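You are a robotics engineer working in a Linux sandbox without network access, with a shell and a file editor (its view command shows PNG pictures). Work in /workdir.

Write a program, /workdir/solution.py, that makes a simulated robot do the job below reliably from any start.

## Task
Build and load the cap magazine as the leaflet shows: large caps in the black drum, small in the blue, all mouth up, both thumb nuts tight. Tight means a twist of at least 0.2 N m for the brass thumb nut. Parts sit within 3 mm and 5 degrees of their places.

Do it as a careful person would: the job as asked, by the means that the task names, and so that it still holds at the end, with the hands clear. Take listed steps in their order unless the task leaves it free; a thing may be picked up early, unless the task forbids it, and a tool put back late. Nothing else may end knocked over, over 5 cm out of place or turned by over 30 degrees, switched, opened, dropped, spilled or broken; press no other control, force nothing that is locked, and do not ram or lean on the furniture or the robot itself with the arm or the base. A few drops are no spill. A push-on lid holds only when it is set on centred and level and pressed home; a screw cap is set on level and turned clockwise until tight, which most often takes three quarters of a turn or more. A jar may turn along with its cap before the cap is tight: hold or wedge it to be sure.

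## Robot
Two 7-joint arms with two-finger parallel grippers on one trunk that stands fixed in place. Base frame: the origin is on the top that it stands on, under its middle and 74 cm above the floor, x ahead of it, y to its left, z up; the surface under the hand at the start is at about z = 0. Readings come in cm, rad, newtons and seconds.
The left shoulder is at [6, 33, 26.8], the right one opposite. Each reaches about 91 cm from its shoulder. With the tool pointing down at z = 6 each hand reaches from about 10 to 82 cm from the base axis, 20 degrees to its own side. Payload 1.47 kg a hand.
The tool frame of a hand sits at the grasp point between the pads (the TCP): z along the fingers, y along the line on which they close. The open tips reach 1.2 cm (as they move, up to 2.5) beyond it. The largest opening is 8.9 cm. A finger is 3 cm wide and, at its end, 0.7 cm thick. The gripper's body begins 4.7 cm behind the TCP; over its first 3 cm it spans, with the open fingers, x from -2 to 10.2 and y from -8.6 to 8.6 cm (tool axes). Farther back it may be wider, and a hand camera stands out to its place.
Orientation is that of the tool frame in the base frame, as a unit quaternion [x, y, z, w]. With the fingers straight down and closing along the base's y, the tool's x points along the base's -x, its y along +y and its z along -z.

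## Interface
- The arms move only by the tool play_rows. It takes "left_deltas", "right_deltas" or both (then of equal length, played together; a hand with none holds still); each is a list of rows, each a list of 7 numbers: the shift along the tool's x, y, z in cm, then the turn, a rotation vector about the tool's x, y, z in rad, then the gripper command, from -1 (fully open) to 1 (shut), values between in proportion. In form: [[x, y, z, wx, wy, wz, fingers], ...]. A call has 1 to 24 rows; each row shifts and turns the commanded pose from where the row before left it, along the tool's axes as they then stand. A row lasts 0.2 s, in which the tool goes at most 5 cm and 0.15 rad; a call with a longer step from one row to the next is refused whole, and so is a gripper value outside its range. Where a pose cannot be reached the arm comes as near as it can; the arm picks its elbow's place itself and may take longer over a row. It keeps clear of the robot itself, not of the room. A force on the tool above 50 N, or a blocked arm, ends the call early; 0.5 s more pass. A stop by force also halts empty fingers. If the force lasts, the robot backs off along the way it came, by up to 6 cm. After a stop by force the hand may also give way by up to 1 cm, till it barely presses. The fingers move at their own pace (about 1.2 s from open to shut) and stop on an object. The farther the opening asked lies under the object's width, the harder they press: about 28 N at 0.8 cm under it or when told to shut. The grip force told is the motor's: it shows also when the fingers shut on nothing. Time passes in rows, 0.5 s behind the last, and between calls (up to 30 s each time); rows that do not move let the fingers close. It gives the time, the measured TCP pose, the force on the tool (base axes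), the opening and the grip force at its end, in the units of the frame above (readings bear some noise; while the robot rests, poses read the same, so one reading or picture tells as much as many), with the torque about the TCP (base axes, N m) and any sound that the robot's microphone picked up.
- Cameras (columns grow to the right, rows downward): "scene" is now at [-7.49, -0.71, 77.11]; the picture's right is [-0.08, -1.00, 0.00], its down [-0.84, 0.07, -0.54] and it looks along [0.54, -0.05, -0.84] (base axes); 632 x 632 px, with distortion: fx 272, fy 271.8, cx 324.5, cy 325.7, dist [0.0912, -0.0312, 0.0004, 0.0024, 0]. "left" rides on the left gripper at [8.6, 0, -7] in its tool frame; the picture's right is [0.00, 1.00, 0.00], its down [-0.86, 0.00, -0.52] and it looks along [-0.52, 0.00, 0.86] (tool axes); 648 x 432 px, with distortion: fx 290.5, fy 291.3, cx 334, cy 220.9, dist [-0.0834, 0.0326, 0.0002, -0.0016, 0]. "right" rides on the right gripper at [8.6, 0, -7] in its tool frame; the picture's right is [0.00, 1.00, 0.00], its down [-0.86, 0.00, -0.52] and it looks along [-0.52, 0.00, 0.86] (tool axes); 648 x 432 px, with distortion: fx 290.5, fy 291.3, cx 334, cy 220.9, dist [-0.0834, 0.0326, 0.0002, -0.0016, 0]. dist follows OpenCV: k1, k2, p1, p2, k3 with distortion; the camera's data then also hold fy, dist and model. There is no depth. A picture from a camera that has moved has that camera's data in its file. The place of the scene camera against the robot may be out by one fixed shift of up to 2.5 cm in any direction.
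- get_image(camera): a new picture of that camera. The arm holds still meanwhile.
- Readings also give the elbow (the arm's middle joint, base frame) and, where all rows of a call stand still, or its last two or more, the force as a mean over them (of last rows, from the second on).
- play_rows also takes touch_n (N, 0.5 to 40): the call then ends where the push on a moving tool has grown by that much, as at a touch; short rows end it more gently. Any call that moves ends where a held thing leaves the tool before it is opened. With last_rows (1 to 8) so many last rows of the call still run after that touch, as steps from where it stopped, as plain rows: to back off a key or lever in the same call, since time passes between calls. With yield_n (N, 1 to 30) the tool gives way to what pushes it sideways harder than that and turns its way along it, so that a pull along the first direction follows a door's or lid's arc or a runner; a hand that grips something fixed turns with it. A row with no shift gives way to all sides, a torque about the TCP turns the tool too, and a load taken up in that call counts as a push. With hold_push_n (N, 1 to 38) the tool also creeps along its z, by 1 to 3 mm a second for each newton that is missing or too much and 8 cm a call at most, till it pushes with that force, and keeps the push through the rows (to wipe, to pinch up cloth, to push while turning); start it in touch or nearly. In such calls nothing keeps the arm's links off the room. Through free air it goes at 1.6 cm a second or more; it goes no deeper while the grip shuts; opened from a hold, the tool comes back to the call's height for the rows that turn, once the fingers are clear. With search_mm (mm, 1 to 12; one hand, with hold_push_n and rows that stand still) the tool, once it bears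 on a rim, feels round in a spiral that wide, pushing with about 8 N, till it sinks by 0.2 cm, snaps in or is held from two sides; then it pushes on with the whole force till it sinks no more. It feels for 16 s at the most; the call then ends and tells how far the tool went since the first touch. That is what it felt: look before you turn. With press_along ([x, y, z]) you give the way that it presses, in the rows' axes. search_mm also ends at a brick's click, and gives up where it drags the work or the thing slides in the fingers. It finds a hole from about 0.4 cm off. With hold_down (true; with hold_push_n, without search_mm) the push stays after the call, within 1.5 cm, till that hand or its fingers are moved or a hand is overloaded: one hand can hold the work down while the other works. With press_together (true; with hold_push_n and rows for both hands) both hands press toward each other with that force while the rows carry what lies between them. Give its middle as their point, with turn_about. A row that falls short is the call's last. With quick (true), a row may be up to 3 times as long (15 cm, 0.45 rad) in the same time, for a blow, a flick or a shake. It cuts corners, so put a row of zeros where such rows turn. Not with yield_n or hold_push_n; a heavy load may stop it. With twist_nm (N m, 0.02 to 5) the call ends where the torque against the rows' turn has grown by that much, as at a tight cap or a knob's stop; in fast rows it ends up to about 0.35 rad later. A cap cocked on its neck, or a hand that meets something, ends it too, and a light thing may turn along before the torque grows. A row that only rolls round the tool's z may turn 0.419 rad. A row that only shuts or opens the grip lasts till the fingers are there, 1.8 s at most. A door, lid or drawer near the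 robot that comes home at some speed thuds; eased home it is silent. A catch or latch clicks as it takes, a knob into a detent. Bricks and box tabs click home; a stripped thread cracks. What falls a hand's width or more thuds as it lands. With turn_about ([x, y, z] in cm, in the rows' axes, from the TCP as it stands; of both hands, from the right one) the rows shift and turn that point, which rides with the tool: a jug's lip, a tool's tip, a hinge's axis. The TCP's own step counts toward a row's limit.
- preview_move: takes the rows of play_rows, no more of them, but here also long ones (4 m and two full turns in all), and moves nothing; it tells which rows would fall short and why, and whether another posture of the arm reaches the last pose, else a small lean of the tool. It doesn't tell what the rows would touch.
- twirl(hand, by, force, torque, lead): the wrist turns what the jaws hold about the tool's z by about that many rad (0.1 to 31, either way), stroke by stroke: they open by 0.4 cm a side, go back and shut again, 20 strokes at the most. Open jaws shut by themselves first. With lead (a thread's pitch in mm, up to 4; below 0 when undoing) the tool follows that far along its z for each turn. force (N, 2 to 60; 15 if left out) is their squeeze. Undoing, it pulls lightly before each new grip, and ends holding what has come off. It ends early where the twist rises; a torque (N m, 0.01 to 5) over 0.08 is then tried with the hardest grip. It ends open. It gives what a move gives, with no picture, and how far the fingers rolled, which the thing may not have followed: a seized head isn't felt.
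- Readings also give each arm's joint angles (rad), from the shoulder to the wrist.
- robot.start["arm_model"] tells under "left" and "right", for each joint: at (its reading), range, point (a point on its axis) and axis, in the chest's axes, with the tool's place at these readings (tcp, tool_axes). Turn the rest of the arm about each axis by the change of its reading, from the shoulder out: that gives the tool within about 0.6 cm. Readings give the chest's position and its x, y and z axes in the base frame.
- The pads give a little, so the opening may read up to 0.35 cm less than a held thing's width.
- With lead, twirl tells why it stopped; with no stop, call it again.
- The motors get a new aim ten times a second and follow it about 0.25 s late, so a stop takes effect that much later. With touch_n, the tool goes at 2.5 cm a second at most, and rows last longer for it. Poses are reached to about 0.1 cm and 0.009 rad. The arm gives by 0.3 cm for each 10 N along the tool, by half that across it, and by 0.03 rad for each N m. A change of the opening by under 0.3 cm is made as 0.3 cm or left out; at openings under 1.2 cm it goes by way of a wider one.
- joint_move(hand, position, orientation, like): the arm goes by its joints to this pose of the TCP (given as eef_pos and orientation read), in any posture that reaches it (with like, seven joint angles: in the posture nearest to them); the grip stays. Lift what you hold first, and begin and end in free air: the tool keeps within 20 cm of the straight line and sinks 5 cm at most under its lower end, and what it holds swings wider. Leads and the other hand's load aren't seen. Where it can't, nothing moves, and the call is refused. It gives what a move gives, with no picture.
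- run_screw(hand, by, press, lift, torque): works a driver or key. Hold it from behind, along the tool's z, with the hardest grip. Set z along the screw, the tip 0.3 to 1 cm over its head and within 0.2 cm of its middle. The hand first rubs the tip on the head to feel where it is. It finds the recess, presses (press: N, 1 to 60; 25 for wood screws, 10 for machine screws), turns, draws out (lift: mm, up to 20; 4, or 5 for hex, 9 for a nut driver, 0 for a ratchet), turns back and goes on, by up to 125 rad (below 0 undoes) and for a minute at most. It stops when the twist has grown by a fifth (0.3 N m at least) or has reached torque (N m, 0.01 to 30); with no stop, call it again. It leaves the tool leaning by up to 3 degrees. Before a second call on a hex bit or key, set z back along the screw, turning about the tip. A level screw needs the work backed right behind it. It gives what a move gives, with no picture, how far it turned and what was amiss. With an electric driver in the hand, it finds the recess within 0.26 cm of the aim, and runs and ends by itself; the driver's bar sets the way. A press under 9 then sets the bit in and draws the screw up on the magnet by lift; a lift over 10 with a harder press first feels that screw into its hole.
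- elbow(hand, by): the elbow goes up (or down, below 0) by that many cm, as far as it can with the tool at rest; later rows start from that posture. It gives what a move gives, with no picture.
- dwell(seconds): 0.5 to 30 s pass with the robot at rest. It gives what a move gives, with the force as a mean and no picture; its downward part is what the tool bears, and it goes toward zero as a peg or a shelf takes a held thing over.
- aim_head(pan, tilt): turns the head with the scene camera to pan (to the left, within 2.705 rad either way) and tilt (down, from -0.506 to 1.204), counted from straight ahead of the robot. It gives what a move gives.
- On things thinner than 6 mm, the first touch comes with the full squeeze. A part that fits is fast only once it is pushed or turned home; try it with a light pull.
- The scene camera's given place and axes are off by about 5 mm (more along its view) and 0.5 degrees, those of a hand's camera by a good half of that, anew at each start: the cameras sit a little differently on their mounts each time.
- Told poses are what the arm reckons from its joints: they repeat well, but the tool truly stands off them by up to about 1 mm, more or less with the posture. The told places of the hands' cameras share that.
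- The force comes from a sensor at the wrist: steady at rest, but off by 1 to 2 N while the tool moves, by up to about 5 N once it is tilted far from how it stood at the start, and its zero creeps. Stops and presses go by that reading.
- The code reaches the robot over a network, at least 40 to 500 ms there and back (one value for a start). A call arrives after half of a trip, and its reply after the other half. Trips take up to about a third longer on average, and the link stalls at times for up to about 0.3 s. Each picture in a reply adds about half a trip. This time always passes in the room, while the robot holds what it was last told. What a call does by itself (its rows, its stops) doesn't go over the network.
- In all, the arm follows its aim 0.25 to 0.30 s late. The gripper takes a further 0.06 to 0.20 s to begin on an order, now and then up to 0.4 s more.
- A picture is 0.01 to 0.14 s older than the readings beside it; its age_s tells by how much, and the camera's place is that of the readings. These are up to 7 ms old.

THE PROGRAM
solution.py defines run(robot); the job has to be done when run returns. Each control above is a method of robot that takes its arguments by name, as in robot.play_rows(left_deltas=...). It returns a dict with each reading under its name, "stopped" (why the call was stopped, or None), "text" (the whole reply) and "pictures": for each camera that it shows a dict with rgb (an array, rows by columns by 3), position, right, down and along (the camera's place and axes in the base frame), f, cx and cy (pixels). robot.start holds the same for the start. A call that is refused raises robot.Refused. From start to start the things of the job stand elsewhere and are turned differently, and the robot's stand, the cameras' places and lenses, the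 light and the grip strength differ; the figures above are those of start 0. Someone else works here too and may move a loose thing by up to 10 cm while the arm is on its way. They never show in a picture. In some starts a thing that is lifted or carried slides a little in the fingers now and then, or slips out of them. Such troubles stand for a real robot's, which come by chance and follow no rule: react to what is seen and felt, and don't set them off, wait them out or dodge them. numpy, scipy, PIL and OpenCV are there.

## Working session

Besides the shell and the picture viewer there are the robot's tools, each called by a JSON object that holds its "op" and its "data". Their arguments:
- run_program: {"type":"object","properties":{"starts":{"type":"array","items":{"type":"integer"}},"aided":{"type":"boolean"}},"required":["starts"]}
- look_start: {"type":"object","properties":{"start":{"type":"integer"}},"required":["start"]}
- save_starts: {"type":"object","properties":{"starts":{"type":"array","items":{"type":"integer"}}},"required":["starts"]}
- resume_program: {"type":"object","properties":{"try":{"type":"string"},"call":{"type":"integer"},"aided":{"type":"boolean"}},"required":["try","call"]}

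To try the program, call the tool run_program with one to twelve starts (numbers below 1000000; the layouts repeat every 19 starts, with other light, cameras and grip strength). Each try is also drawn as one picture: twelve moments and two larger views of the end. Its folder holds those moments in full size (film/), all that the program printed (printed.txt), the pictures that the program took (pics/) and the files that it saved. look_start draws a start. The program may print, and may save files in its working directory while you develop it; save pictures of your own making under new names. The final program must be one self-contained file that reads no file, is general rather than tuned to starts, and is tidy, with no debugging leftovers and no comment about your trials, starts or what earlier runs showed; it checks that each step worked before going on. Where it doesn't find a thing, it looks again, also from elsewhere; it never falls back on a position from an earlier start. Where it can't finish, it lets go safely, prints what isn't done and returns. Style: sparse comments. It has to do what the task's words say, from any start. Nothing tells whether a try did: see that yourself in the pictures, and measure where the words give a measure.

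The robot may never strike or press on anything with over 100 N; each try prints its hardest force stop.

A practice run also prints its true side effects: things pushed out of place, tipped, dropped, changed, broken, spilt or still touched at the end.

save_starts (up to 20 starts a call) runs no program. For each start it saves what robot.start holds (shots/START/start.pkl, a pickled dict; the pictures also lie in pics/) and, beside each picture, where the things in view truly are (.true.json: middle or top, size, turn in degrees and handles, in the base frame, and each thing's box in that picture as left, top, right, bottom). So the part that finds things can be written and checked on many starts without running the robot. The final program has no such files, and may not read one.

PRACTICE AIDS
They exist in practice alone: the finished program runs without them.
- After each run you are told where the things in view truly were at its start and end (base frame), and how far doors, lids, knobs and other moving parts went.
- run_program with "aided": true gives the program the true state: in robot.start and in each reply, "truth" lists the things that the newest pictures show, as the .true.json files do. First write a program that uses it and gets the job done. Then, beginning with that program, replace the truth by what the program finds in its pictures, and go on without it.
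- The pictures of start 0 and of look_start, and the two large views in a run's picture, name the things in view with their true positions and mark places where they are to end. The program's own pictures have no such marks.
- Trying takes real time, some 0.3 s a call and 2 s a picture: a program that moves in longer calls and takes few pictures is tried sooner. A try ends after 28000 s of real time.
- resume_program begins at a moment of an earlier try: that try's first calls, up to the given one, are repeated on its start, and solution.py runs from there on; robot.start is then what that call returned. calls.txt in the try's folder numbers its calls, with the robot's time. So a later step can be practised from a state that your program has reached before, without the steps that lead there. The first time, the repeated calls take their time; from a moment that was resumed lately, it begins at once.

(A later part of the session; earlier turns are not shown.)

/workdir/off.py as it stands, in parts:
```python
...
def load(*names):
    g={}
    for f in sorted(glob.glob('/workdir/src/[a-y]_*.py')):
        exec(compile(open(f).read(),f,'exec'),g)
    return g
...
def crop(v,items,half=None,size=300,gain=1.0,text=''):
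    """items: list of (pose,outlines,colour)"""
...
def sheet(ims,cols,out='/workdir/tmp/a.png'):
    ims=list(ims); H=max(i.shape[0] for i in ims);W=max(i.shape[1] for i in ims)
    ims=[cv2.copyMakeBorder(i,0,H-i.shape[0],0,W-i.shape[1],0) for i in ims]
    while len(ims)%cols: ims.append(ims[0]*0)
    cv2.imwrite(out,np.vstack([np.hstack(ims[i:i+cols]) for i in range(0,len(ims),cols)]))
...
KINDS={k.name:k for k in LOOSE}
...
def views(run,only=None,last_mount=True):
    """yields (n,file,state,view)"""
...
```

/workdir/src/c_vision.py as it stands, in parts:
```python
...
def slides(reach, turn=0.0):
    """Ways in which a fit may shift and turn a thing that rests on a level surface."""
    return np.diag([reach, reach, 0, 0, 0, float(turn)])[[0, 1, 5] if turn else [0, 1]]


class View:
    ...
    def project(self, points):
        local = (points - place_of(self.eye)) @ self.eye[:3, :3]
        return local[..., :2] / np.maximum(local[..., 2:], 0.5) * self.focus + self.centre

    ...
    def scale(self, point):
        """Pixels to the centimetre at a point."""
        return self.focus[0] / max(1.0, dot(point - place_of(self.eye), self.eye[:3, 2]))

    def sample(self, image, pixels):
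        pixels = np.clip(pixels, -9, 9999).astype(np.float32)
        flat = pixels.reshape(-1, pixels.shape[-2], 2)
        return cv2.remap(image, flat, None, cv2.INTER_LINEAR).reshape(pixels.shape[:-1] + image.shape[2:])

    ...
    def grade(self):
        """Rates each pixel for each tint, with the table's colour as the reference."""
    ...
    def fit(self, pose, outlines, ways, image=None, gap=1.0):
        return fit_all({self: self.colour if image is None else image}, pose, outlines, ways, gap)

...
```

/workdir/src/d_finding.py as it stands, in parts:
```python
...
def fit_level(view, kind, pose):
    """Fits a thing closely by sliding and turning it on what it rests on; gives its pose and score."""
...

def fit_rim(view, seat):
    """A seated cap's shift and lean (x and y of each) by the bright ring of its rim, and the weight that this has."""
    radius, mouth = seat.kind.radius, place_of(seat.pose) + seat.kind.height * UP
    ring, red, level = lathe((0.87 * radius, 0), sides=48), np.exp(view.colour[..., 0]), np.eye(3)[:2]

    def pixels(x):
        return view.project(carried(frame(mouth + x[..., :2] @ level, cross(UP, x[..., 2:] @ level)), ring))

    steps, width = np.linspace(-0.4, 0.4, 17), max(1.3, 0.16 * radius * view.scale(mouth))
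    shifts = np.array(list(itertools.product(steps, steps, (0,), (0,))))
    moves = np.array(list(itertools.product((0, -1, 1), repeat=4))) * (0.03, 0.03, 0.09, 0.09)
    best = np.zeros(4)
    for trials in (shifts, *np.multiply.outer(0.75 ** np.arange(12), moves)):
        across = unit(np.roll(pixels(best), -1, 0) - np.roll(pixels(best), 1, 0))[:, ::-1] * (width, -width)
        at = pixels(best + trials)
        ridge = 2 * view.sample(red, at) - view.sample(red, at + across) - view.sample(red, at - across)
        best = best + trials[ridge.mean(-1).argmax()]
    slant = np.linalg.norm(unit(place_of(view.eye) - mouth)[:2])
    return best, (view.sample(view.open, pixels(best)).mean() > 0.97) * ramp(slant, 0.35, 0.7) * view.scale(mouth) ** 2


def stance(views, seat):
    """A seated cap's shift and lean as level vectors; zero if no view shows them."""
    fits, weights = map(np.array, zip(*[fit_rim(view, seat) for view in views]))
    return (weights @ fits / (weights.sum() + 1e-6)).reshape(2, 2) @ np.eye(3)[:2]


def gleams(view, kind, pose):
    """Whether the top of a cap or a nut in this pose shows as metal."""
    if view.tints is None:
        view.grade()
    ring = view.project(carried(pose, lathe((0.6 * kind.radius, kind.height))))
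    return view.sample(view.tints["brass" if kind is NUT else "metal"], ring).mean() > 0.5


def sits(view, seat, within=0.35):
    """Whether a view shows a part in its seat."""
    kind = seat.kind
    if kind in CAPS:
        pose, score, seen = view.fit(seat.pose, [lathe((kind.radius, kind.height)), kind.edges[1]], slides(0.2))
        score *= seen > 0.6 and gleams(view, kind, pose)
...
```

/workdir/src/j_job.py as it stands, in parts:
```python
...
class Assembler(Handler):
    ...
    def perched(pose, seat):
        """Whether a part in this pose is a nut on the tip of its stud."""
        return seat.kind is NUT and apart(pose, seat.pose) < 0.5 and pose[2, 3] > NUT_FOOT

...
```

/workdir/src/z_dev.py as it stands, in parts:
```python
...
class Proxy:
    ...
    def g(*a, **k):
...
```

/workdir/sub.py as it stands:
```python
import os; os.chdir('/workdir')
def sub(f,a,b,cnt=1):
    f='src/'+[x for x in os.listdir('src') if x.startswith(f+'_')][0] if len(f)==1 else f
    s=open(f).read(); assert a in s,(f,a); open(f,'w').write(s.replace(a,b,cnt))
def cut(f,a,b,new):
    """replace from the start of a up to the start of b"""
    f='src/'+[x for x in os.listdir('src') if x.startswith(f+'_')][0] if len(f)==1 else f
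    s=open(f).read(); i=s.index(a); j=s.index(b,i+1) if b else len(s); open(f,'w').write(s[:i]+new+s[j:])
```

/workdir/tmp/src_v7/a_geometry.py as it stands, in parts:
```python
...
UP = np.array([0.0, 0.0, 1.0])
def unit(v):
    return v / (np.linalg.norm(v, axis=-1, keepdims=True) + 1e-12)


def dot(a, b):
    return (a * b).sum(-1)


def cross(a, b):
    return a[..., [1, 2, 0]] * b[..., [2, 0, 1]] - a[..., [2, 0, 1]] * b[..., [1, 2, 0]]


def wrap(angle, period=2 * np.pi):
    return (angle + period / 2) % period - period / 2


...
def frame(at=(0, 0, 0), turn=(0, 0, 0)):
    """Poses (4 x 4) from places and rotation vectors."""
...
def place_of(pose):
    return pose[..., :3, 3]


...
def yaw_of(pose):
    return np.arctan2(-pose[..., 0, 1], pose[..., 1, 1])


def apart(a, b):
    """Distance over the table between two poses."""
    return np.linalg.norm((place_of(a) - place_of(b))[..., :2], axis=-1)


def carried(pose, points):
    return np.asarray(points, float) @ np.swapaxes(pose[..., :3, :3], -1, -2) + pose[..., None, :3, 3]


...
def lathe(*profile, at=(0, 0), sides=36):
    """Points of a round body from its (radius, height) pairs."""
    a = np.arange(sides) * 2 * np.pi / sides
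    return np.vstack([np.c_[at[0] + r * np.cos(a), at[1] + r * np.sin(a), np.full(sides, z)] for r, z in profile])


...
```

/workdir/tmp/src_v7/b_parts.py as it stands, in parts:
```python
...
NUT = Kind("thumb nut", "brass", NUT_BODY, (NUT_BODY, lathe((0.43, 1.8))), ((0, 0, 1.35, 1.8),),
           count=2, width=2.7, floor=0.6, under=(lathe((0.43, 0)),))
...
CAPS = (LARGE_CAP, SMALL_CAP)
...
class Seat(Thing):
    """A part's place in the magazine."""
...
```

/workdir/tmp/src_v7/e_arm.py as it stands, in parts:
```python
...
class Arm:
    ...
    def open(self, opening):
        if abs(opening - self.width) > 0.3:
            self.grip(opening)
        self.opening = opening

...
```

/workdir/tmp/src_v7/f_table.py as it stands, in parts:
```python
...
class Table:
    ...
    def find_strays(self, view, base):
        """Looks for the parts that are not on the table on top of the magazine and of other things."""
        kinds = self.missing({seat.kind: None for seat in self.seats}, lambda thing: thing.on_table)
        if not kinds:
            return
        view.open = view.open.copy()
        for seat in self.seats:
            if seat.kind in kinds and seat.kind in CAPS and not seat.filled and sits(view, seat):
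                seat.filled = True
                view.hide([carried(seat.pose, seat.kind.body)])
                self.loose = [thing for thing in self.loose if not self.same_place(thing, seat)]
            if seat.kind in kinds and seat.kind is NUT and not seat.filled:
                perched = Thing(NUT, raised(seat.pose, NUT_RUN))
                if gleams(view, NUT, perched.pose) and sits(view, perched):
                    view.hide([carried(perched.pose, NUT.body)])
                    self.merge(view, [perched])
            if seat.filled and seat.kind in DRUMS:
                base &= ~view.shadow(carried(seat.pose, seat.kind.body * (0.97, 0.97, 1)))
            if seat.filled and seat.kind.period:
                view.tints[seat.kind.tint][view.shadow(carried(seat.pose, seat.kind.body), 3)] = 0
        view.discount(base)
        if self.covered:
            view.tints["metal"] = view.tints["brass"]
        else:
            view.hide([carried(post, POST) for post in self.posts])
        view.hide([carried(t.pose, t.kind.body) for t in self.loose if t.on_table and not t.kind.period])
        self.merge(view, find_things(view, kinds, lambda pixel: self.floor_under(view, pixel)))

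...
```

```bash
cd /workdir; cat > tmp/s2.py <<'EOF'
import sys; sys.path.insert(0,'/workdir')
from off import *
import random, collections
D=pickle.load(open('tmp/s1.pkl','rb'))
print(collections.Counter((o['run'],o['i'],round(o['t']['tilt']/5)*5,o['t']['centre'][2]) for o in D if o['lab']=='odd'))
random.seed(1)
groups=collections.defaultdict(list)
for o in D:
    if o['lab']=='odd': groups[(o['run'],o['i'],round(o['t']['tilt']/20))].append(o)
pick=[]
for k,L in groups.items():
    L=sorted(L,key=lambda o:o['dist']); pick+=[L[0]]+([L[len(L)//2]] if len(L)>3 else [])
good=[o for o in D if o['lab']=='good']; pick=pick[:48]+random.sample(good,12)
ims=[]
by=collections.defaultdict(list)
for j,o in enumerate(pick): by[o['run']].append((j,o))
out={}
for run,L in by.items():
    for n,f,s,v in views(run,{o['n'] for _,o in L}):
        for j,o in L:
            if o['n']!=n: continue
            k,p,m,fl=s['seats'][o['i']]; seat=Seat(KINDS[k],p,mouth=m)
            out[j]=crop(v,[(p,[lathe((seat.kind.radius,seat.kind.height))],(0,255,0))],half=2.2*v.scale(seat.middle),size=150,gain=1.3,text=f"{run[-3:]} {n} i{o['i']}\n{o['t']['tilt']:.0f} z{o['t']['centre'][2]} {int(sits(v,seat))}")
sheet([out[j] for j in sorted(out)],10)
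EOF
python tmp/s2.py
```

```text
Counter({('035_start105', 6, 180, 2.7): 67, ('035_start101', 3, 100, 3.5): 54, ('035_start112', 10, 120, 3.3): 41, ('035_start111', 5, 35, 3.1): 37, ('035_start101', 10, 20, 2.8): 29, ('035_start111', 5, 40, 3.1): 11, ('035_start112', 3, 25, 3.0): 10, ('035_start101', 3, 105, 3.5): 8, ('035_start101', 10, 15, 2.8): 6, ('035_start102', 8, 45, 3.4): 6, ('035_start105', 12, 0, 3.7): 3, ('035_start109', 6, 0, 3.9): 3, ('035_start112', 6, 90, 3.7): 3, ('035_start112', 10, 115, 3.3): 3})
```

View /workdir/tmp/a.png

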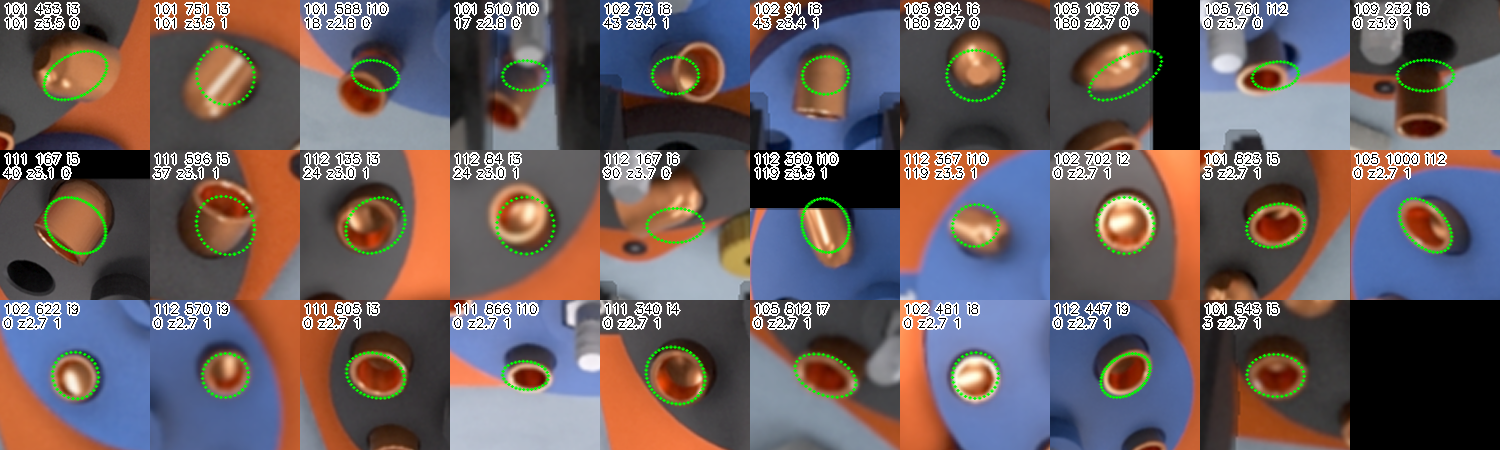

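```bash
cd /workdir; cat > tmp/s3.py <<'EOF'
import sys; sys.path.insert(0,'/workdir')
from off import *
import random, collections
D=pickle.load(open(sys.argv[1],'rb'))
random.seed(1)
D=[o for o in D if o['lab']=='odd' or random.random()<(0.4 if o['lab']=='good' else 0.4)]
by=collections.defaultdict(lambda:collections.defaultdict(list))
for o in D: by[o['run']][o['n']].append(o)
for run,L in by.items():
    for n,f,s,v in views(run,set(L)):
        v.grade()
        for o in L[n]:
            k,p,m,fl=s['seats'][o['i']]; seat=Seat(KINDS[k],p,mouth=m); kind=seat.kind
            pose,score,seen=v.fit(seat.pose,[lathe((kind.radius,kind.height)),kind.edges[1]],slides(0.2))
            o.update(score=score,seen=seen,off=float(apart(pose,seat.pose)),gl=bool(gleams(v,kind,pose)),old=bool(sits(v,seat)),scale=v.scale(seat.middle))
            # polar samples of the fitted mouth
            R=np.array([0,.2,.4,.55,.68,.78,.87,.95,1.05,1.15,1.3])
            px=v.project(carried(pose,lathe(*[(r*kind.radius,kind.height) for r in R],sides=24)))
            o['col']=v.sample(v.colour,px).reshape(len(R),24,3); o['red']=v.sample(v.redness,px).reshape(len(R),24); o['open']=v.sample(v.open,px).reshape(len(R),24)
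            o['warm']=v.sample(v.warmth,px).reshape(len(R),24); o['light']=v.sample(v.light,px).reshape(len(R),24)
            best,w=fit_rim(v,seat); o['rim']=best
            top=frame(place_of(seat.pose)+kind.height*UP+np.r_[best[:2],0],cross(UP,np.r_[best[2:],0]))
            px=v.project(carried(top,lathe(*[(r*kind.radius,0) for r in R],sides=24)))
            o['col2']=v.sample(v.colour,px).reshape(len(R),24,3); o['red2']=v.sample(v.redness,px).reshape(len(R),24); o['open2']=v.sample(v.open,px).reshape(len(R),24)
            o['warm2']=v.sample(v.warmth,px).reshape(len(R),24); o['light2']=v.sample(v.light,px).reshape(len(R),24)
pickle.dump(D,open(sys.argv[2],'wb'))
EOF
time python tmp/s3.py tmp/s1.pkl tmp/s3.pkl
```

```text
real	3m41.602s
user	3m32.400s
sys	0m3.937s
```

```bash
cd /workdir; cat > tmp/s4.py <<'EOF'
import pickle,numpy as np,collections
D=pickle.load(open('tmp/s3.pkl','rb'))
def cls(o):
    if o['lab']=='odd':
        t=o['t']['tilt']; return 'lean' if 15<t<60 else 'odd'
    return o['lab']
print(collections.Counter((cls(o),o['old']) for o in D))
F={}
def feat(o,s=''):
    c=o['col'+s]; op=o['open'+s].min(0)>.9; r=c[...,0]; g=c[...,1]; red=o['red'+s]
    if op.sum()<8: return None
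    out={}
    rim_r=r[5:8].max(0); rim_g=g[5:8].max(0)
    a=rim_r-r[9]; b=rim_g-g[3:5].min(0); b2=rim_r-r[3:5].min(0)
    out['outer']=np.percentile(a[op],20); out['inner_g']=np.percentile(b[op],20); out['inner_gm']=np.median(b[op]); out['inner_r']=np.median(b2[op])
    out['inner_f']=(b[op]>.25).mean()
    out['hollow']=np.percentile(red[:5][:,op],85); out['hollow_rel']=np.percentile(red[:5][:,op],85)-np.median(red[6][op])
    out['redring']=np.percentile((red[2:6].max(0)-red[6])[op],40)
    out['rim_light']=np.percentile(o['light'+s][5:8].max(0)[op],15)
    out['score']=o['score']; out['off']=o['off']; out['shift']=np.linalg.norm(o['rim'][:2]); out['lean']=np.linalg.norm(o['rim'][2:])
    return out
for s in ('','2'):
  for o in D: o['f']=feat(o,s)
  for k in next(o['f'] for o in D if o['f']):
    print(s,k)
    for c in ('good','lean','odd','empty'):
        x=np.array([o['f'][k] for o in D if o['f'] and o['old'] and cls(o)==c])
        if len(x): print('   ',c,len(x),np.percentile(x,[0,1,5,25,50,75,95,99,100]).round(2))
EOF
python tmp/s4.py
```

```text
Counter({('good', True): 1662, ('empty', False): 1084, ('odd', True): 104, ('odd', False): 78, ('lean', True): 58, ('good', False): 47, ('lean', False): 41, ('empty', True): 12})
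 outer
    good 1661 [-0.47 -0.3  -0.17  0.1   0.63  0.9   1.1   1.2   1.4 ]
    lean 58 [-0.29 -0.27 -0.2  -0.1   0.    0.11  0.36  0.6   0.61]
    odd 104 [-0.47 -0.37 -0.11  0.01  0.16  0.27  0.8   0.88  0.88]
    empty 12 [-0.35 -0.33 -0.26 -0.13 -0.04  0.    0.46  0.51  0.52]
 inner_g
    good 1661 [-0.79 -0.65 -0.44 -0.03  0.4   0.96  1.5   1.74  2.2 ]
    lean 58 [-0.5  -0.46 -0.39 -0.27 -0.13 -0.03  0.16  0.3   0.34]
    odd 104 [-0.48 -0.43 -0.39 -0.29 -0.16 -0.1  -0.01  0.13  0.16]
    empty 12 [-0.35 -0.33 -0.26 -0.06 -0.04 -0.01  1.39  1.43  1.44]
 inner_gm
    good 1661 [-0.52 -0.37 -0.21  0.58  0.91  1.32  1.81  2.02  2.5 ]
    lean 58 [-0.33 -0.24 -0.16 -0.12 -0.04  0.14  0.6   0.67  0.68]
    odd 104 [-0.32 -0.31 -0.26 -0.15 -0.06 -0.01  0.21  0.42  0.43]
    empty 12 [-0.19 -0.17 -0.1   0.01  0.03  0.23  1.58  1.61  1.61]
 inner_r
    good 1661 [-0.37 -0.24 -0.15  0.2   0.33  0.49  0.73  0.89  1.16]
    lean 58 [-0.23 -0.21 -0.17 -0.12 -0.06  0.04  0.26  0.3   0.32]
    odd 104 [-0.3  -0.3  -0.27 -0.16 -0.07 -0.04  0.14  0.24  0.29]
    empty 12 [-0.21 -0.19 -0.13 -0.02  0.05  0.12  0.54  0.64  0.66]
 inner_f
    good 1661 [0.   0.11 0.25 0.67 0.88 1.   1.   1.   1.  ]
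    lean 58 [0.   0.   0.   0.   0.08 0.29 0.71 0.87 0.92]
    odd 104 [0.   0.   0.   0.   0.   0.12 0.46 0.66 0.71]
    empty 12 [0.   0.   0.02 0.2  0.25 0.49 1.   1.   1.  ]
 hollow
    good 1661 [0.31 0.55 0.67 1.   1.4  1.62 1.78 1.88 2.11]
    lean 58 [0.52 0.52 0.55 0.65 0.68 0.77 1.39 1.57 1.59]
    odd 104 [0.26 0.39 0.59 0.63 0.64 0.65 0.69 0.72 0.73]
    empty 12 [0.48 0.48 0.48 0.79 0.89 1.49 1.85 1.86 1.86]
 hollow_rel
    good 1661 [-0.01  0.05  0.17  0.49  0.83  1.08  1.32  1.46  1.63]
    lean 58 [-0.07 -0.05 -0.01  0.02  0.09  0.21  0.79  1.03  1.05]
    odd 104 [-0.09 -0.05  0.01  0.04  0.07  0.13  0.28  0.35  0.41]
    empty 12 [0.18 0.19 0.22 0.38 0.54 0.76 1.21 1.21 1.21]
 redring
    good 1661 [-0.09 -0.    0.09  0.27  0.49  0.85  1.17  1.29  1.48]
    lean 58 [-0.05 -0.05 -0.02  0.01  0.03  0.09  0.22  0.75  0.75]
    odd 104 [-0.05 -0.04 -0.02  0.    0.02  0.04  0.13  0.28  0.32]
    empty 12 [-0.   -0.   -0.    0.01  0.02  0.18  0.85  0.88  0.89]
 rim_light
    good 1661 [-1.33 -0.85 -0.54 -0.1   0.1   0.27  0.5   0.61  0.69]
    lean 58 [-0.98 -0.97 -0.94 -0.81 -0.57 -0.29 -0.01  0.14  0.15]
    odd 104 [-1.35 -1.28 -0.89 -0.5  -0.23  0.02  0.16  0.25  0.29]
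    empty 12 [-1.99 -1.98 -1.95 -1.13 -0.95 -0.61 -0.05 -0.01 -0.  ]
 score
    good 1661 [0.58 0.72 0.78 0.81 0.83 0.85 0.88 0.89 0.91]
    lean 58 [0.56 0.57 0.58 0.66 0.69 0.72 0.77 0.79 0.8 ]
    odd 104 [0.55 0.56 0.58 0.64 0.67 0.73 0.78 0.8  0.8 ]
    empty 12 [0.57 0.57 0.57 0.59 0.63 0.72 0.85 0.85 0.85]
 off
    good 1661 [0.   0.01 0.03 0.06 0.11 0.17 0.28 0.32 0.35]
    lean 58 [0.04 0.05 0.09 0.18 0.25 0.29 0.34 0.34 0.35]
    odd 104 [0.05 0.06 0.08 0.15 0.22 0.28 0.34 0.34 0.35]
    empty 12 [0.14 0.14 0.16 0.28 0.3  0.32 0.34 0.34 0.34]
 shift
    good 1661 [0.   0.01 0.02 0.05 0.08 0.12 0.2  0.3  0.7 ]
    lean 58 [0.11 0.15 0.19 0.28 0.47 0.57 0.64 0.66 0.67]
    odd 104 [0.02 0.03 0.06 0.14 0.25 0.41 0.51 0.61 0.65]
    empty 12 [0.14 0.14 0.14 0.26 0.37 0.44 0.59 0.61 0.61]
 lean
    good 1661 [0.   0.   0.01 0.02 0.04 0.08 0.21 0.33 0.48]
    lean 58 [0.1  0.1  0.12 0.24 0.32 0.38 0.46 0.48 0.49]
    odd 104 [0.01 0.04 0.08 0.24 0.32 0.38 0.48 0.49 0.49]
    empty 12 [0.09 0.1  0.11 0.13 0.16 0.25 0.33 0.35 0.35]
2 outer
    good 1661 [-0.08 -0.02  0.05  0.43  0.73  0.91  1.12  1.22  1.43]
    lean 58 [-0.08 -0.08 -0.05 -0.    0.12  0.33  0.69  0.75  0.75]
    odd 104 [-0.17 -0.16 -0.08 -0.03  0.04  0.14  0.22  0.27  0.34]
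    empty 12 [-0.19 -0.18 -0.18 -0.13 -0.09 -0.03  0.61  0.71  0.73]
2 inner_g
    good 1661 [-0.24 -0.02  0.08  0.33  0.65  1.09  1.54  1.75  2.23]
    lean 58 [-0.15 -0.12 -0.09 -0.02  0.05  0.19  0.39  0.63  0.73]
    odd 104 [-0.2  -0.17 -0.09 -0.05 -0.03  0.02  0.16  0.22  0.24]
    empty 12 [-0.1  -0.09 -0.06 -0.01  0.    0.11  1.04  1.39  1.48]
2 inner_gm
    good 1661 [0.03 0.24 0.41 0.71 1.03 1.37 1.84 2.05 2.49]
    lean 58 [-0.03 -0.03 -0.01  0.13  0.41  0.76  1.06  1.14  1.15]
    odd 104 [-0.05 -0.04 -0.03 -0.    0.06  0.14  0.35  0.77  0.82]
    empty 12 [0.01 0.01 0.02 0.04 0.1  0.42 1.66 1.7  1.71]
2 inner_r
    good 1661 [-0.05  0.03  0.11  0.26  0.38  0.54  0.76  0.9   1.25]
    lean 58 [-0.07 -0.05 -0.02  0.06  0.17  0.29  0.47  0.56  0.61]
    odd 104 [-0.06 -0.06 -0.04 -0.01  0.02  0.09  0.31  0.73  0.74]
    empty 12 [-0.04 -0.03  0.02  0.13  0.16  0.27  0.67  0.71  0.72]
2 inner_f
    good 1661 [0.   0.46 0.67 0.83 0.96 1.   1.   1.   1.  ]
    lean 58 [0.   0.   0.06 0.34 0.62 0.75 0.96 1.   1.  ]
    odd 104 [0.   0.   0.   0.04 0.17 0.33 0.71 0.71 0.71]
    empty 12 [0.   0.   0.   0.03 0.08 0.65 0.95 0.99 1.  ]
2 hollow
    good 1661 [0.31 0.62 0.71 1.07 1.43 1.63 1.79 1.88 2.1 ]
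    lean 58 [0.55 0.55 0.57 0.7  0.9  1.36 1.47 1.7  1.82]
    odd 104 [0.27 0.36 0.58 0.62 0.64 0.65 0.68 0.71 0.71]
    empty 12 [-0.03  0.    0.12  0.32  0.47  1.29  1.85  1.86  1.86]
2 hollow_rel
    good 1661 [0.06 0.18 0.27 0.56 0.88 1.12 1.35 1.48 1.64]
    lean 58 [0.01 0.01 0.03 0.14 0.32 0.75 0.88 1.06 1.06]
    odd 104 [-0.02 -0.02  0.02  0.04  0.09  0.16  0.33  0.48  0.76]
    empty 12 [-0.03 -0.01  0.04  0.13  0.29  0.34  1.24  1.26  1.27]
2 redring
    good 1661 [0.02 0.12 0.17 0.32 0.63 0.93 1.21 1.34 1.48]
    lean 58 [-0.02 -0.01  0.    0.05  0.15  0.41  0.69  0.78  0.8 ]
    odd 104 [-0.02 -0.02 -0.01  0.01  0.02  0.07  0.21  0.23  0.3 ]
    empty 12 [-0.05 -0.05 -0.04 -0.02 -0.01  0.06  1.03  1.07  1.08]
2 rim_light
    good 1661 [-0.72 -0.27 -0.13  0.04  0.17  0.33  0.51  0.62  0.69]
    lean 58 [-1.19 -1.13 -1.   -0.63 -0.13 -0.    0.17  0.27  0.34]
    odd 104 [-1.14 -1.1  -0.92 -0.68 -0.19  0.17  0.31  0.35  0.51]
    empty 12 [-2.16 -2.16 -2.15 -2.06 -0.87 -0.41 -0.12 -0.03 -0.01]
2 score
    good 1661 [0.58 0.72 0.78 0.81 0.83 0.85 0.88 0.89 0.91]
    lean 58 [0.56 0.57 0.58 0.66 0.69 0.72 0.77 0.79 0.8 ]
    odd 104 [0.55 0.56 0.58 0.64 0.67 0.73 0.78 0.8  0.8 ]
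    empty 12 [0.57 0.57 0.57 0.59 0.63 0.72 0.85 0.85 0.85]
2 off
    good 1661 [0.   0.01 0.03 0.06 0.11 0.17 0.28 0.32 0.35]
    lean 58 [0.04 0.05 0.09 0.18 0.25 0.29 0.34 0.34 0.35]
    odd 104 [0.05 0.06 0.08 0.15 0.22 0.28 0.34 0.34 0.35]
    empty 12 [0.14 0.14 0.16 0.28 0.3  0.32 0.34 0.34 0.34]
2 shift
    good 1661 [0.   0.01 0.02 0.05 0.08 0.12 0.2  0.3  0.7 ]
    lean 58 [0.11 0.15 0.19 0.28 0.47 0.57 0.64 0.66 0.67]
    odd 104 [0.02 0.03 0.06 0.14 0.25 0.41 0.51 0.61 0.65]
    empty 12 [0.14 0.14 0.14 0.26 0.37 0.44 0.59 0.61 0.61]
2 lean
    good 1661 [0.   0.   0.01 0.02 0.04 0.08 0.21 0.33 0.48]
    lean 58 [0.1  0.1  0.12 0.24 0.32 0.38 0.46 0.48 0.49]
    odd 104 [0.01 0.04 0.08 0.24 0.32 0.38 0.48 0.49 0.49]
    empty 12 [0.09 0.1  0.11 0.13 0.16 0.25 0.33 0.35 0.35]
```

```bash
cd /workdir; cat >> tmp/s4.py <<'EOF'
print('-----')
def rule(o,ch_in,ch_out,ii,oo,th):
    c=o['col2']; op=o['open2'].min(0)>.9
    if op.sum()<8: return 0
    a=c[6,:,ch_out]-c[oo,:,ch_out]; b=c[6,:,ch_in]-c[ii,:,ch_in]
    return ramp(np.minimum(a,b)[op],0,th).mean()
def ramp(v,a,b): return np.clip((v-a)/(b-a),0,1)
for ci in (0,1):
  for ii in (3,4):
    for oo in (8,9):
      for th in (.15,.3):
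        X={c:np.array([rule(o,ci,0,ii,oo,th) for o in D if o['old'] and cls(o)==c]) for c in ('good','lean','odd','empty')}
        print(ci,ii,oo,th,'good',np.percentile(X['good'],[0,.5,1,2,5,25]).round(2),'odd',np.percentile(X['odd'],[50,90,95,99,100]).round(2),'lean',np.percentile(X['lean'],[25,50,90,100]).round(2),'empty',np.sort(X['empty'])[-5:].round(2))
EOF
python tmp/s4.py | sed -n '/-----/,$p'
```

```text
-----
0 3 8 0.15 good [0.   0.13 0.19 0.3  0.42 0.69] odd [0.1  0.23 0.26 0.28 0.29] lean [0.21 0.4  0.7  0.89] empty [0.13 0.18 0.32 0.6  1.  ]
0 3 8 0.3 good [0.   0.07 0.1  0.17 0.27 0.57] odd [0.06 0.13 0.15 0.16 0.19] lean [0.14 0.32 0.59 0.75] empty [0.1  0.12 0.3  0.54 0.96]
0 3 9 0.15 good [0.   0.14 0.22 0.32 0.47 0.7 ] odd [0.13 0.28 0.32 0.35 0.35] lean [0.26 0.43 0.78 0.92] empty [0.19 0.23 0.34 0.62 1.  ]
0 3 9 0.3 good [0.   0.07 0.12 0.2  0.31 0.59] odd [0.08 0.18 0.19 0.23 0.26] lean [0.18 0.34 0.64 0.8 ] empty [0.16 0.17 0.32 0.61 0.97]
0 4 8 0.15 good [0.   0.05 0.12 0.19 0.32 0.67] odd [0.07 0.13 0.15 0.19 0.19] lean [0.16 0.34 0.69 0.82] empty [0.09 0.12 0.3  0.6  1.  ]
0 4 8 0.3 good [0.   0.02 0.06 0.09 0.18 0.48] odd [0.03 0.07 0.08 0.1  0.12] lean [0.09 0.24 0.52 0.74] empty [0.05 0.1  0.27 0.53 0.93]
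0 4 9 0.15 good [0.   0.06 0.13 0.2  0.35 0.68] odd [0.08 0.17 0.19 0.22 0.28] lean [0.21 0.36 0.71 0.88] empty [0.12 0.18 0.33 0.62 1.  ]
0 4 9 0.3 good [0.   0.03 0.06 0.11 0.21 0.49] odd [0.04 0.09 0.11 0.14 0.14] lean [0.15 0.25 0.54 0.7 ] empty [0.07 0.16 0.28 0.6  0.93]
1 3 8 0.15 good [0.   0.17 0.32 0.42 0.6  0.79] odd [0.13 0.32 0.35 0.38 0.43] lean [0.23 0.53 0.79 1.  ] empty [0.12 0.13 0.4  0.6  1.  ]
1 3 8 0.3 good [0.   0.12 0.17 0.28 0.46 0.73] odd [0.08 0.2  0.23 0.27 0.31] lean [0.17 0.4  0.71 0.94] empty [0.06 0.09 0.34 0.54 1.  ]
1 3 9 0.15 good [0.   0.25 0.43 0.52 0.65 0.81] odd [0.18 0.4  0.44 0.47 0.47] lean [0.27 0.54 0.86 1.  ] empty [0.16 0.2  0.38 0.62 1.  ]
1 3 9 0.3 good [0.   0.15 0.32 0.42 0.58 0.76] odd [0.12 0.28 0.31 0.34 0.36] lean [0.2  0.47 0.8  0.99] empty [0.08 0.13 0.34 0.61 1.  ]
1 4 8 0.15 good [0.   0.17 0.32 0.43 0.63 0.83] odd [0.1  0.26 0.28 0.34 0.34] lean [0.22 0.49 0.83 1.  ] empty [0.13 0.14 0.31 0.6  1.  ]
1 4 8 0.3 good [0.   0.09 0.17 0.26 0.46 0.74] odd [0.05 0.14 0.16 0.19 0.2 ] lean [0.14 0.39 0.68 0.94] empty [0.07 0.07 0.3  0.54 1.  ]
1 4 9 0.15 good [0.   0.25 0.41 0.53 0.66 0.84] odd [0.13 0.31 0.36 0.41 0.43] lean [0.24 0.51 0.85 1.  ] empty [0.14 0.19 0.33 0.62 1.  ]
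1 4 9 0.3 good [0.   0.15 0.26 0.36 0.57 0.78] odd [0.07 0.19 0.2  0.21 0.3 ] lean [0.17 0.47 0.8  0.99] empty [0.07 0.11 0.31 0.61 1.  ]
```

```bash
cd /workdir; cat > tmp/s5.py <<'EOF'
import sys; sys.path.insert(0,'/workdir')
from off import *
import collections
D=pickle.load(open('tmp/s3.pkl','rb'))
def rule(o):
    c=o['col2']; op=o['open2'].min(0)>.9
    if op.sum()<8: return 0
    return ramp(np.minimum(c[6,:,0]-c[9,:,0],c[6,:,1]-c[4,:,1])[op],0,.15).mean()
for o in D: o['r']=rule(o)
pick=sorted([o for o in D if o['lab']=='good' and o['old']],key=lambda o:o['r'])[:30]+sorted([o for o in D if o['lab']=='empty'],key=lambda o:-o['r'])[:10]+sorted([o for o in D if o['lab']=='good' and not o['old']],key=lambda o:-o['r'])[::2][:20]
by=collections.defaultdict(list)
for j,o in enumerate(pick): by[o['run']].append((j,o))
out={}
for run,L in by.items():
    for n,f,s,v in views(run,{o['n'] for _,o in L}):
        for j,o in L:
            if o['n']!=n: continue
            k,p,m,fl=s['seats'][o['i']]; seat=Seat(KINDS[k],p,mouth=m)
            out[j]=crop(v,[(p,[lathe((seat.kind.radius,seat.kind.height))],(0,255,0))],half=2.2*v.scale(seat.middle),size=150,gain=1.3,text=f"{run[-3:]} {n} i{o['i']} d{o['dist']:.0f}\n{o['lab']} {o['r']:.2f} {int(o['old'])} {o['t'] and o['t']['tilt']}")
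sheet([out[j] for j in sorted(out)],10)
EOF
python tmp/s5.py
```

```text
(no output)
```

View /workdir/tmp/a.png

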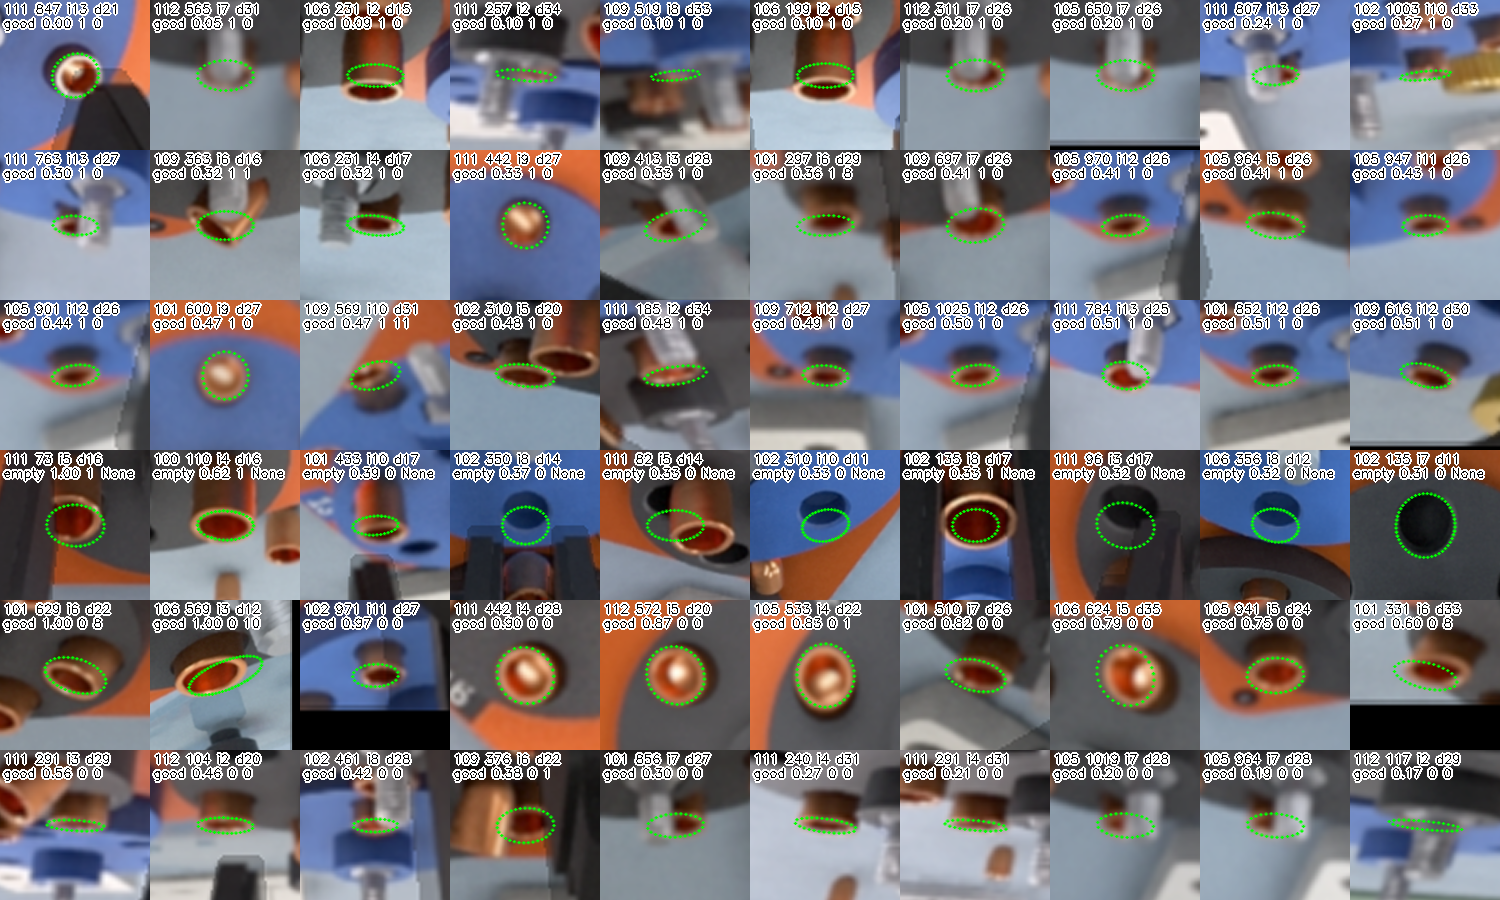

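```bash
cd /workdir; cp -r src tmp/src_v8; cat > tmp/ed.py <<'EOF'
import sys; sys.path.insert(0,'/workdir')
from sub import *
cut('d','def fit_rim(view, seat):',None,'''def fit_rim(view, seat):
    """A seated cap's shift and lean (x and y of each) by its bright rim, the share of rim found, and that in sight."""
    radius, mouth = seat.kind.radius, place_of(seat.pose) + seat.kind.height * UP
    ring, red, level = lathe((radius, 0), sides=48), np.exp(view.colour[..., 0]), np.eye(3)[:2]

    def pixels(x, size=0.87):
        return view.project(carried(frame(mouth + x[..., :2] @ level, cross(UP, x[..., 2:] @ level)), size * ring))

    steps, width = np.linspace(-0.4, 0.4, 17), max(1.3, 0.16 * radius * view.scale(mouth))
    shifts = np.array(list(itertools.product(steps, steps, (0,), (0,))))
    moves = np.array(list(itertools.product((0, -1, 1), repeat=4))) * (0.03, 0.03, 0.09, 0.09)
    best = np.zeros(4)
    for trials in (shifts, *np.multiply.outer(0.75 ** np.arange(12), moves)):
        across = unit(np.roll(pixels(best), -1, 0) - np.roll(pixels(best), 1, 0))[:, ::-1] * (width, -width)
        at = pixels(best + trials)
        ridge = 2 * view.sample(red, at) - view.sample(red, at + across) - view.sample(red, at - across)
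        best = best + trials[ridge.mean(-1).argmax()]
    inside, rim, outside = (view.sample(view.colour, pixels(best, size)) for size in (0.68, 0.87, 1.15))
    found = ramp(np.minimum((rim - inside)[:, 1], (rim - outside)[:, 0]), 0, 0.15)
    seen = view.sample(view.open, pixels(best))
    return best, found @ seen / (seen.sum() + 1), seen.mean()


def stance(views, seat):
    """A seated cap's shift and lean as level vectors; zero if no view shows them."""
    fits, _, seen = map(np.array, zip(*[fit_rim(view, seat) for view in views]))
    rays = np.array([place_of(view.eye) for view in views]) - place_of(seat.pose) - seat.kind.height * UP
    weights = (seen > 0.97) * ramp(np.linalg.norm(unit(rays)[:, :2], axis=1), 0.35, 0.7) / dot(rays, rays)
    return (weights @ fits / (weights.sum() + 1e-9)).reshape(2, 2) @ np.eye(3)[:2]


def sits(view, seat, within=0.35):
    """Whether a view shows a part in its seat."""
    kind = seat.kind
    if kind in CAPS:
        fit, found, seen = fit_rim(view, seat)
        return found > 0.5 and seen > 0.6 and np.linalg.norm(fit[:2]) < within
    pose, score = fit_level(view, kind, seat.pose)
    turn = wrap(yaw_of(pose) - yaw_of(seat.pose), kind.period) if kind.period else 0.0
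    return score > kind.clear and apart(pose, seat.pose) < within and abs(turn) < 0.07
''')
sub('f','''                if gleams(view, NUT, perched.pose) and sits(view, perched):
''','''                top = view.project(carried(perched.pose, lathe((0.6 * NUT.radius, NUT.height))))
                if view.sample(view.tints["brass"], top).mean() > 0.5 and sits(view, perched):
''')
EOF
python tmp/ed.py; grep -n gleams src/* tmp/mock.py
cat > tmp/s6.py <<'EOF'
# post-release views: new sits vs old
import sys; sys.path.insert(0,'/workdir')
from off import *
import re
out=[]
for run in sys.argv[1:]:
  for d in sorted(glob.glob(f'runs/{run}*')):
    prev=None
    for n,f,s,v in views(d[5:]):
        fl=[x[3] for x in s['seats']]
        if prev and len(prev)==len(fl):
            for i,(a,b) in enumerate(zip(prev,fl)):
                if b and not a and 2<=i<14:
                    k,p,m,_=s['seats'][i]; seat=Seat(KINDS[k],p,mouth=m)
                    fit,found,seen=fit_rim(v,seat)
                    t=min([t for t in s['truth'] if 'weld' in t['name']],key=lambda t:np.linalg.norm(np.array(t['centre'])-seat.middle))
                    out.append((np.linalg.norm(fit[:2]),np.linalg.norm(fit[2:]),found,seen,t['tilt'],d[5:],n))
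        prev=fl
A=np.array([o[:5] for o in out]); print(len(A)); print(np.percentile(A,[0,1,5,50,95,99,100],axis=0).round(2))
for o in out:
    if o[0]>.16 or o[2]<.7 or o[3]<.7 or o[4]>3: print(np.round(o[:5],2),o[5:])
EOF
time python tmp/s6.py 034 033
```

```text
tmp/mock.py:115:G['gleams']=lambda *a:False
132
[[ 0.01  0.    0.    0.    0.  ]
 [ 0.01  0.    0.39  1.    0.  ]
 [ 0.02  0.    0.67  1.    0.  ]
 [ 0.06  0.03  0.91  1.    0.  ]
 [ 0.14  0.17  0.98  1.    0.45]
 [ 0.19  0.31  0.98  1.    5.76]
 [ 0.57  0.37  0.98  1.   12.  ]]
[0.13 0.12 0.39 1.   0.  ] ('034_start39', 223)
[0.19 0.14 0.98 1.   3.  ] ('034_start39', 267)
[0.07 0.16 0.98 1.   7.  ] ('034_start40', 73)
[0.11 0.02 0.66 1.   0.  ] ('034_start40', 103)
[0.07 0.03 0.64 1.   0.  ] ('034_start44', 103)
[0.06 0.37 0.69 1.   0.  ] ('034_start49', 169)
[0.1  0.03 0.66 1.   0.  ] ('034_start52', 96)
[ 0.19  0.2   0.98  1.   12.  ] ('034_start84', 211)
[0.08 0.06 0.68 1.   0.  ] ('034_start84', 225)
[0.05 0.04 0.39 1.   1.  ] ('034_start88', 167)
[0.57 0.   0.   0.   0.  ] ('034_start89', 71)
[0.08 0.04 0.63 1.   0.  ] ('034_start91', 227)
[0.18 0.03 0.88 1.   0.  ] ('033_start13', 662)
real	1m10.666s
user	0m50.381s
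sys	0m5.662s
```

```bash
cd /workdir; cat > tmp/s7.py <<'EOF'
import sys; sys.path.insert(0,'/workdir')
from off import *
ims=[]
for run,nn in [('034_start39',223),('034_start40',103),('034_start44',103),('034_start49',169),('034_start52',96),('034_start84',225),('034_start88',167),('034_start89',71),('034_start91',227)]:
    prev=None
    S=pickle.load(open(f'runs/{run}/states.pkl','rb')); ks=list(S); prev=[x[3] for x in S[ks[ks.index(nn)-1]]['seats']]
    for n,f,s,v in views(run,{nn}):
        i=[a[3] and not b for a,b in zip(s['seats'],prev)].index(True); k,p,m,_=s['seats'][i]; seat=Seat(KINDS[k],p,mouth=m)
        ims.append(crop(v,[(p,[lathe((seat.kind.radius*1.3,seat.kind.height))],(0,255,0))],half=2.2*v.scale(seat.middle),size=240,gain=1.1,text=f"{run} {n} {fit_rim(v,seat)[1]:.2f}"))
sheet(ims,5)
EOF
python tmp/s7.py
```

```text
(no output)
```

View /workdir/tmp/a.png

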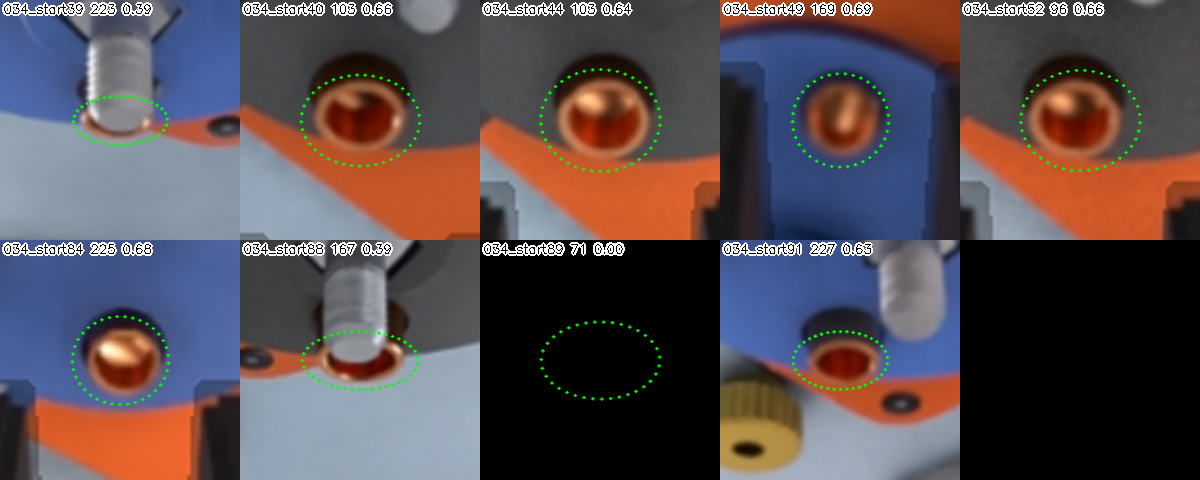

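```bash
cd /workdir; cat > tmp/s8.py <<'EOF'
import pickle,numpy as np,collections
D=pickle.load(open('tmp/s3.pkl','rb'))
def cls(o):
    if o['lab']=='odd':
        t=o['t']['tilt']; return 'lean' if 15<t<60 else 'odd'
    return o['lab']
def ramp(v,a,b): return np.clip((v-a)/(b-a),0,1)
def rule(o,m):
    c=o['col2']; op=o['open2'][6]>.9
    if op.mean()<.6 or np.linalg.norm(o['rim'][:2])>.35: return 0
    a=c[6,:,0]-c[9,:,0]; b=c[6,:,1]-c[4,:,1]
    if m==1: a=np.maximum(a,c[6,:,1]-c[9,:,1])
    if m==2: a=np.linalg.norm(c[6]-c[9],axis=1)*.5
    if m==3: a=np.maximum(a,.5*(c[6,:,1]-c[9,:,1]))
    return ramp(np.minimum(a,b)[op],0,.15).mean()
for m in range(4):
    X={c:np.array([rule(o,m) for o in D if cls(o)==c and not o['load'] and o['slant']<.85]) for c in ('good','lean','odd','empty')}
    print(m,'good',np.percentile(X['good'],[0,.5,1,2,5,25]).round(2),'odd',np.sort(X['odd'])[-5:].round(2),'lean',np.sort(X['lean'])[-9:].round(2),'empty',np.sort(X['empty'])[-5:].round(2))
EOF
python tmp/s8.py
```

```text
0 good [0.   0.49 0.6  0.65 0.71 0.84] odd [0.38 0.38 0.39 0.41 0.43] lean [0.38 0.43 0.44 0.51 0.52 0.61 0.65 0.75 0.89] empty [0.22 0.22 0.23 0.25 0.27]
1 good [0.   0.49 0.6  0.66 0.73 0.86] odd [0.39 0.39 0.4  0.44 0.48] lean [0.39 0.43 0.45 0.51 0.52 0.61 0.67 0.75 0.89] empty [0.22 0.22 0.23 0.25 0.27]
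2 good [0.   0.57 0.63 0.67 0.74 0.87] odd [0.59 0.62 0.63 0.64 0.84] lean [0.51 0.52 0.53 0.53 0.58 0.61 0.71 0.75 0.89] empty [0.74 0.75 0.75 0.76 0.81]
3 good [0.   0.49 0.6  0.66 0.73 0.85] odd [0.38 0.38 0.39 0.42 0.45] lean [0.38 0.43 0.44 0.51 0.52 0.61 0.67 0.75 0.89] empty [0.22 0.22 0.23 0.25 0.27]
```

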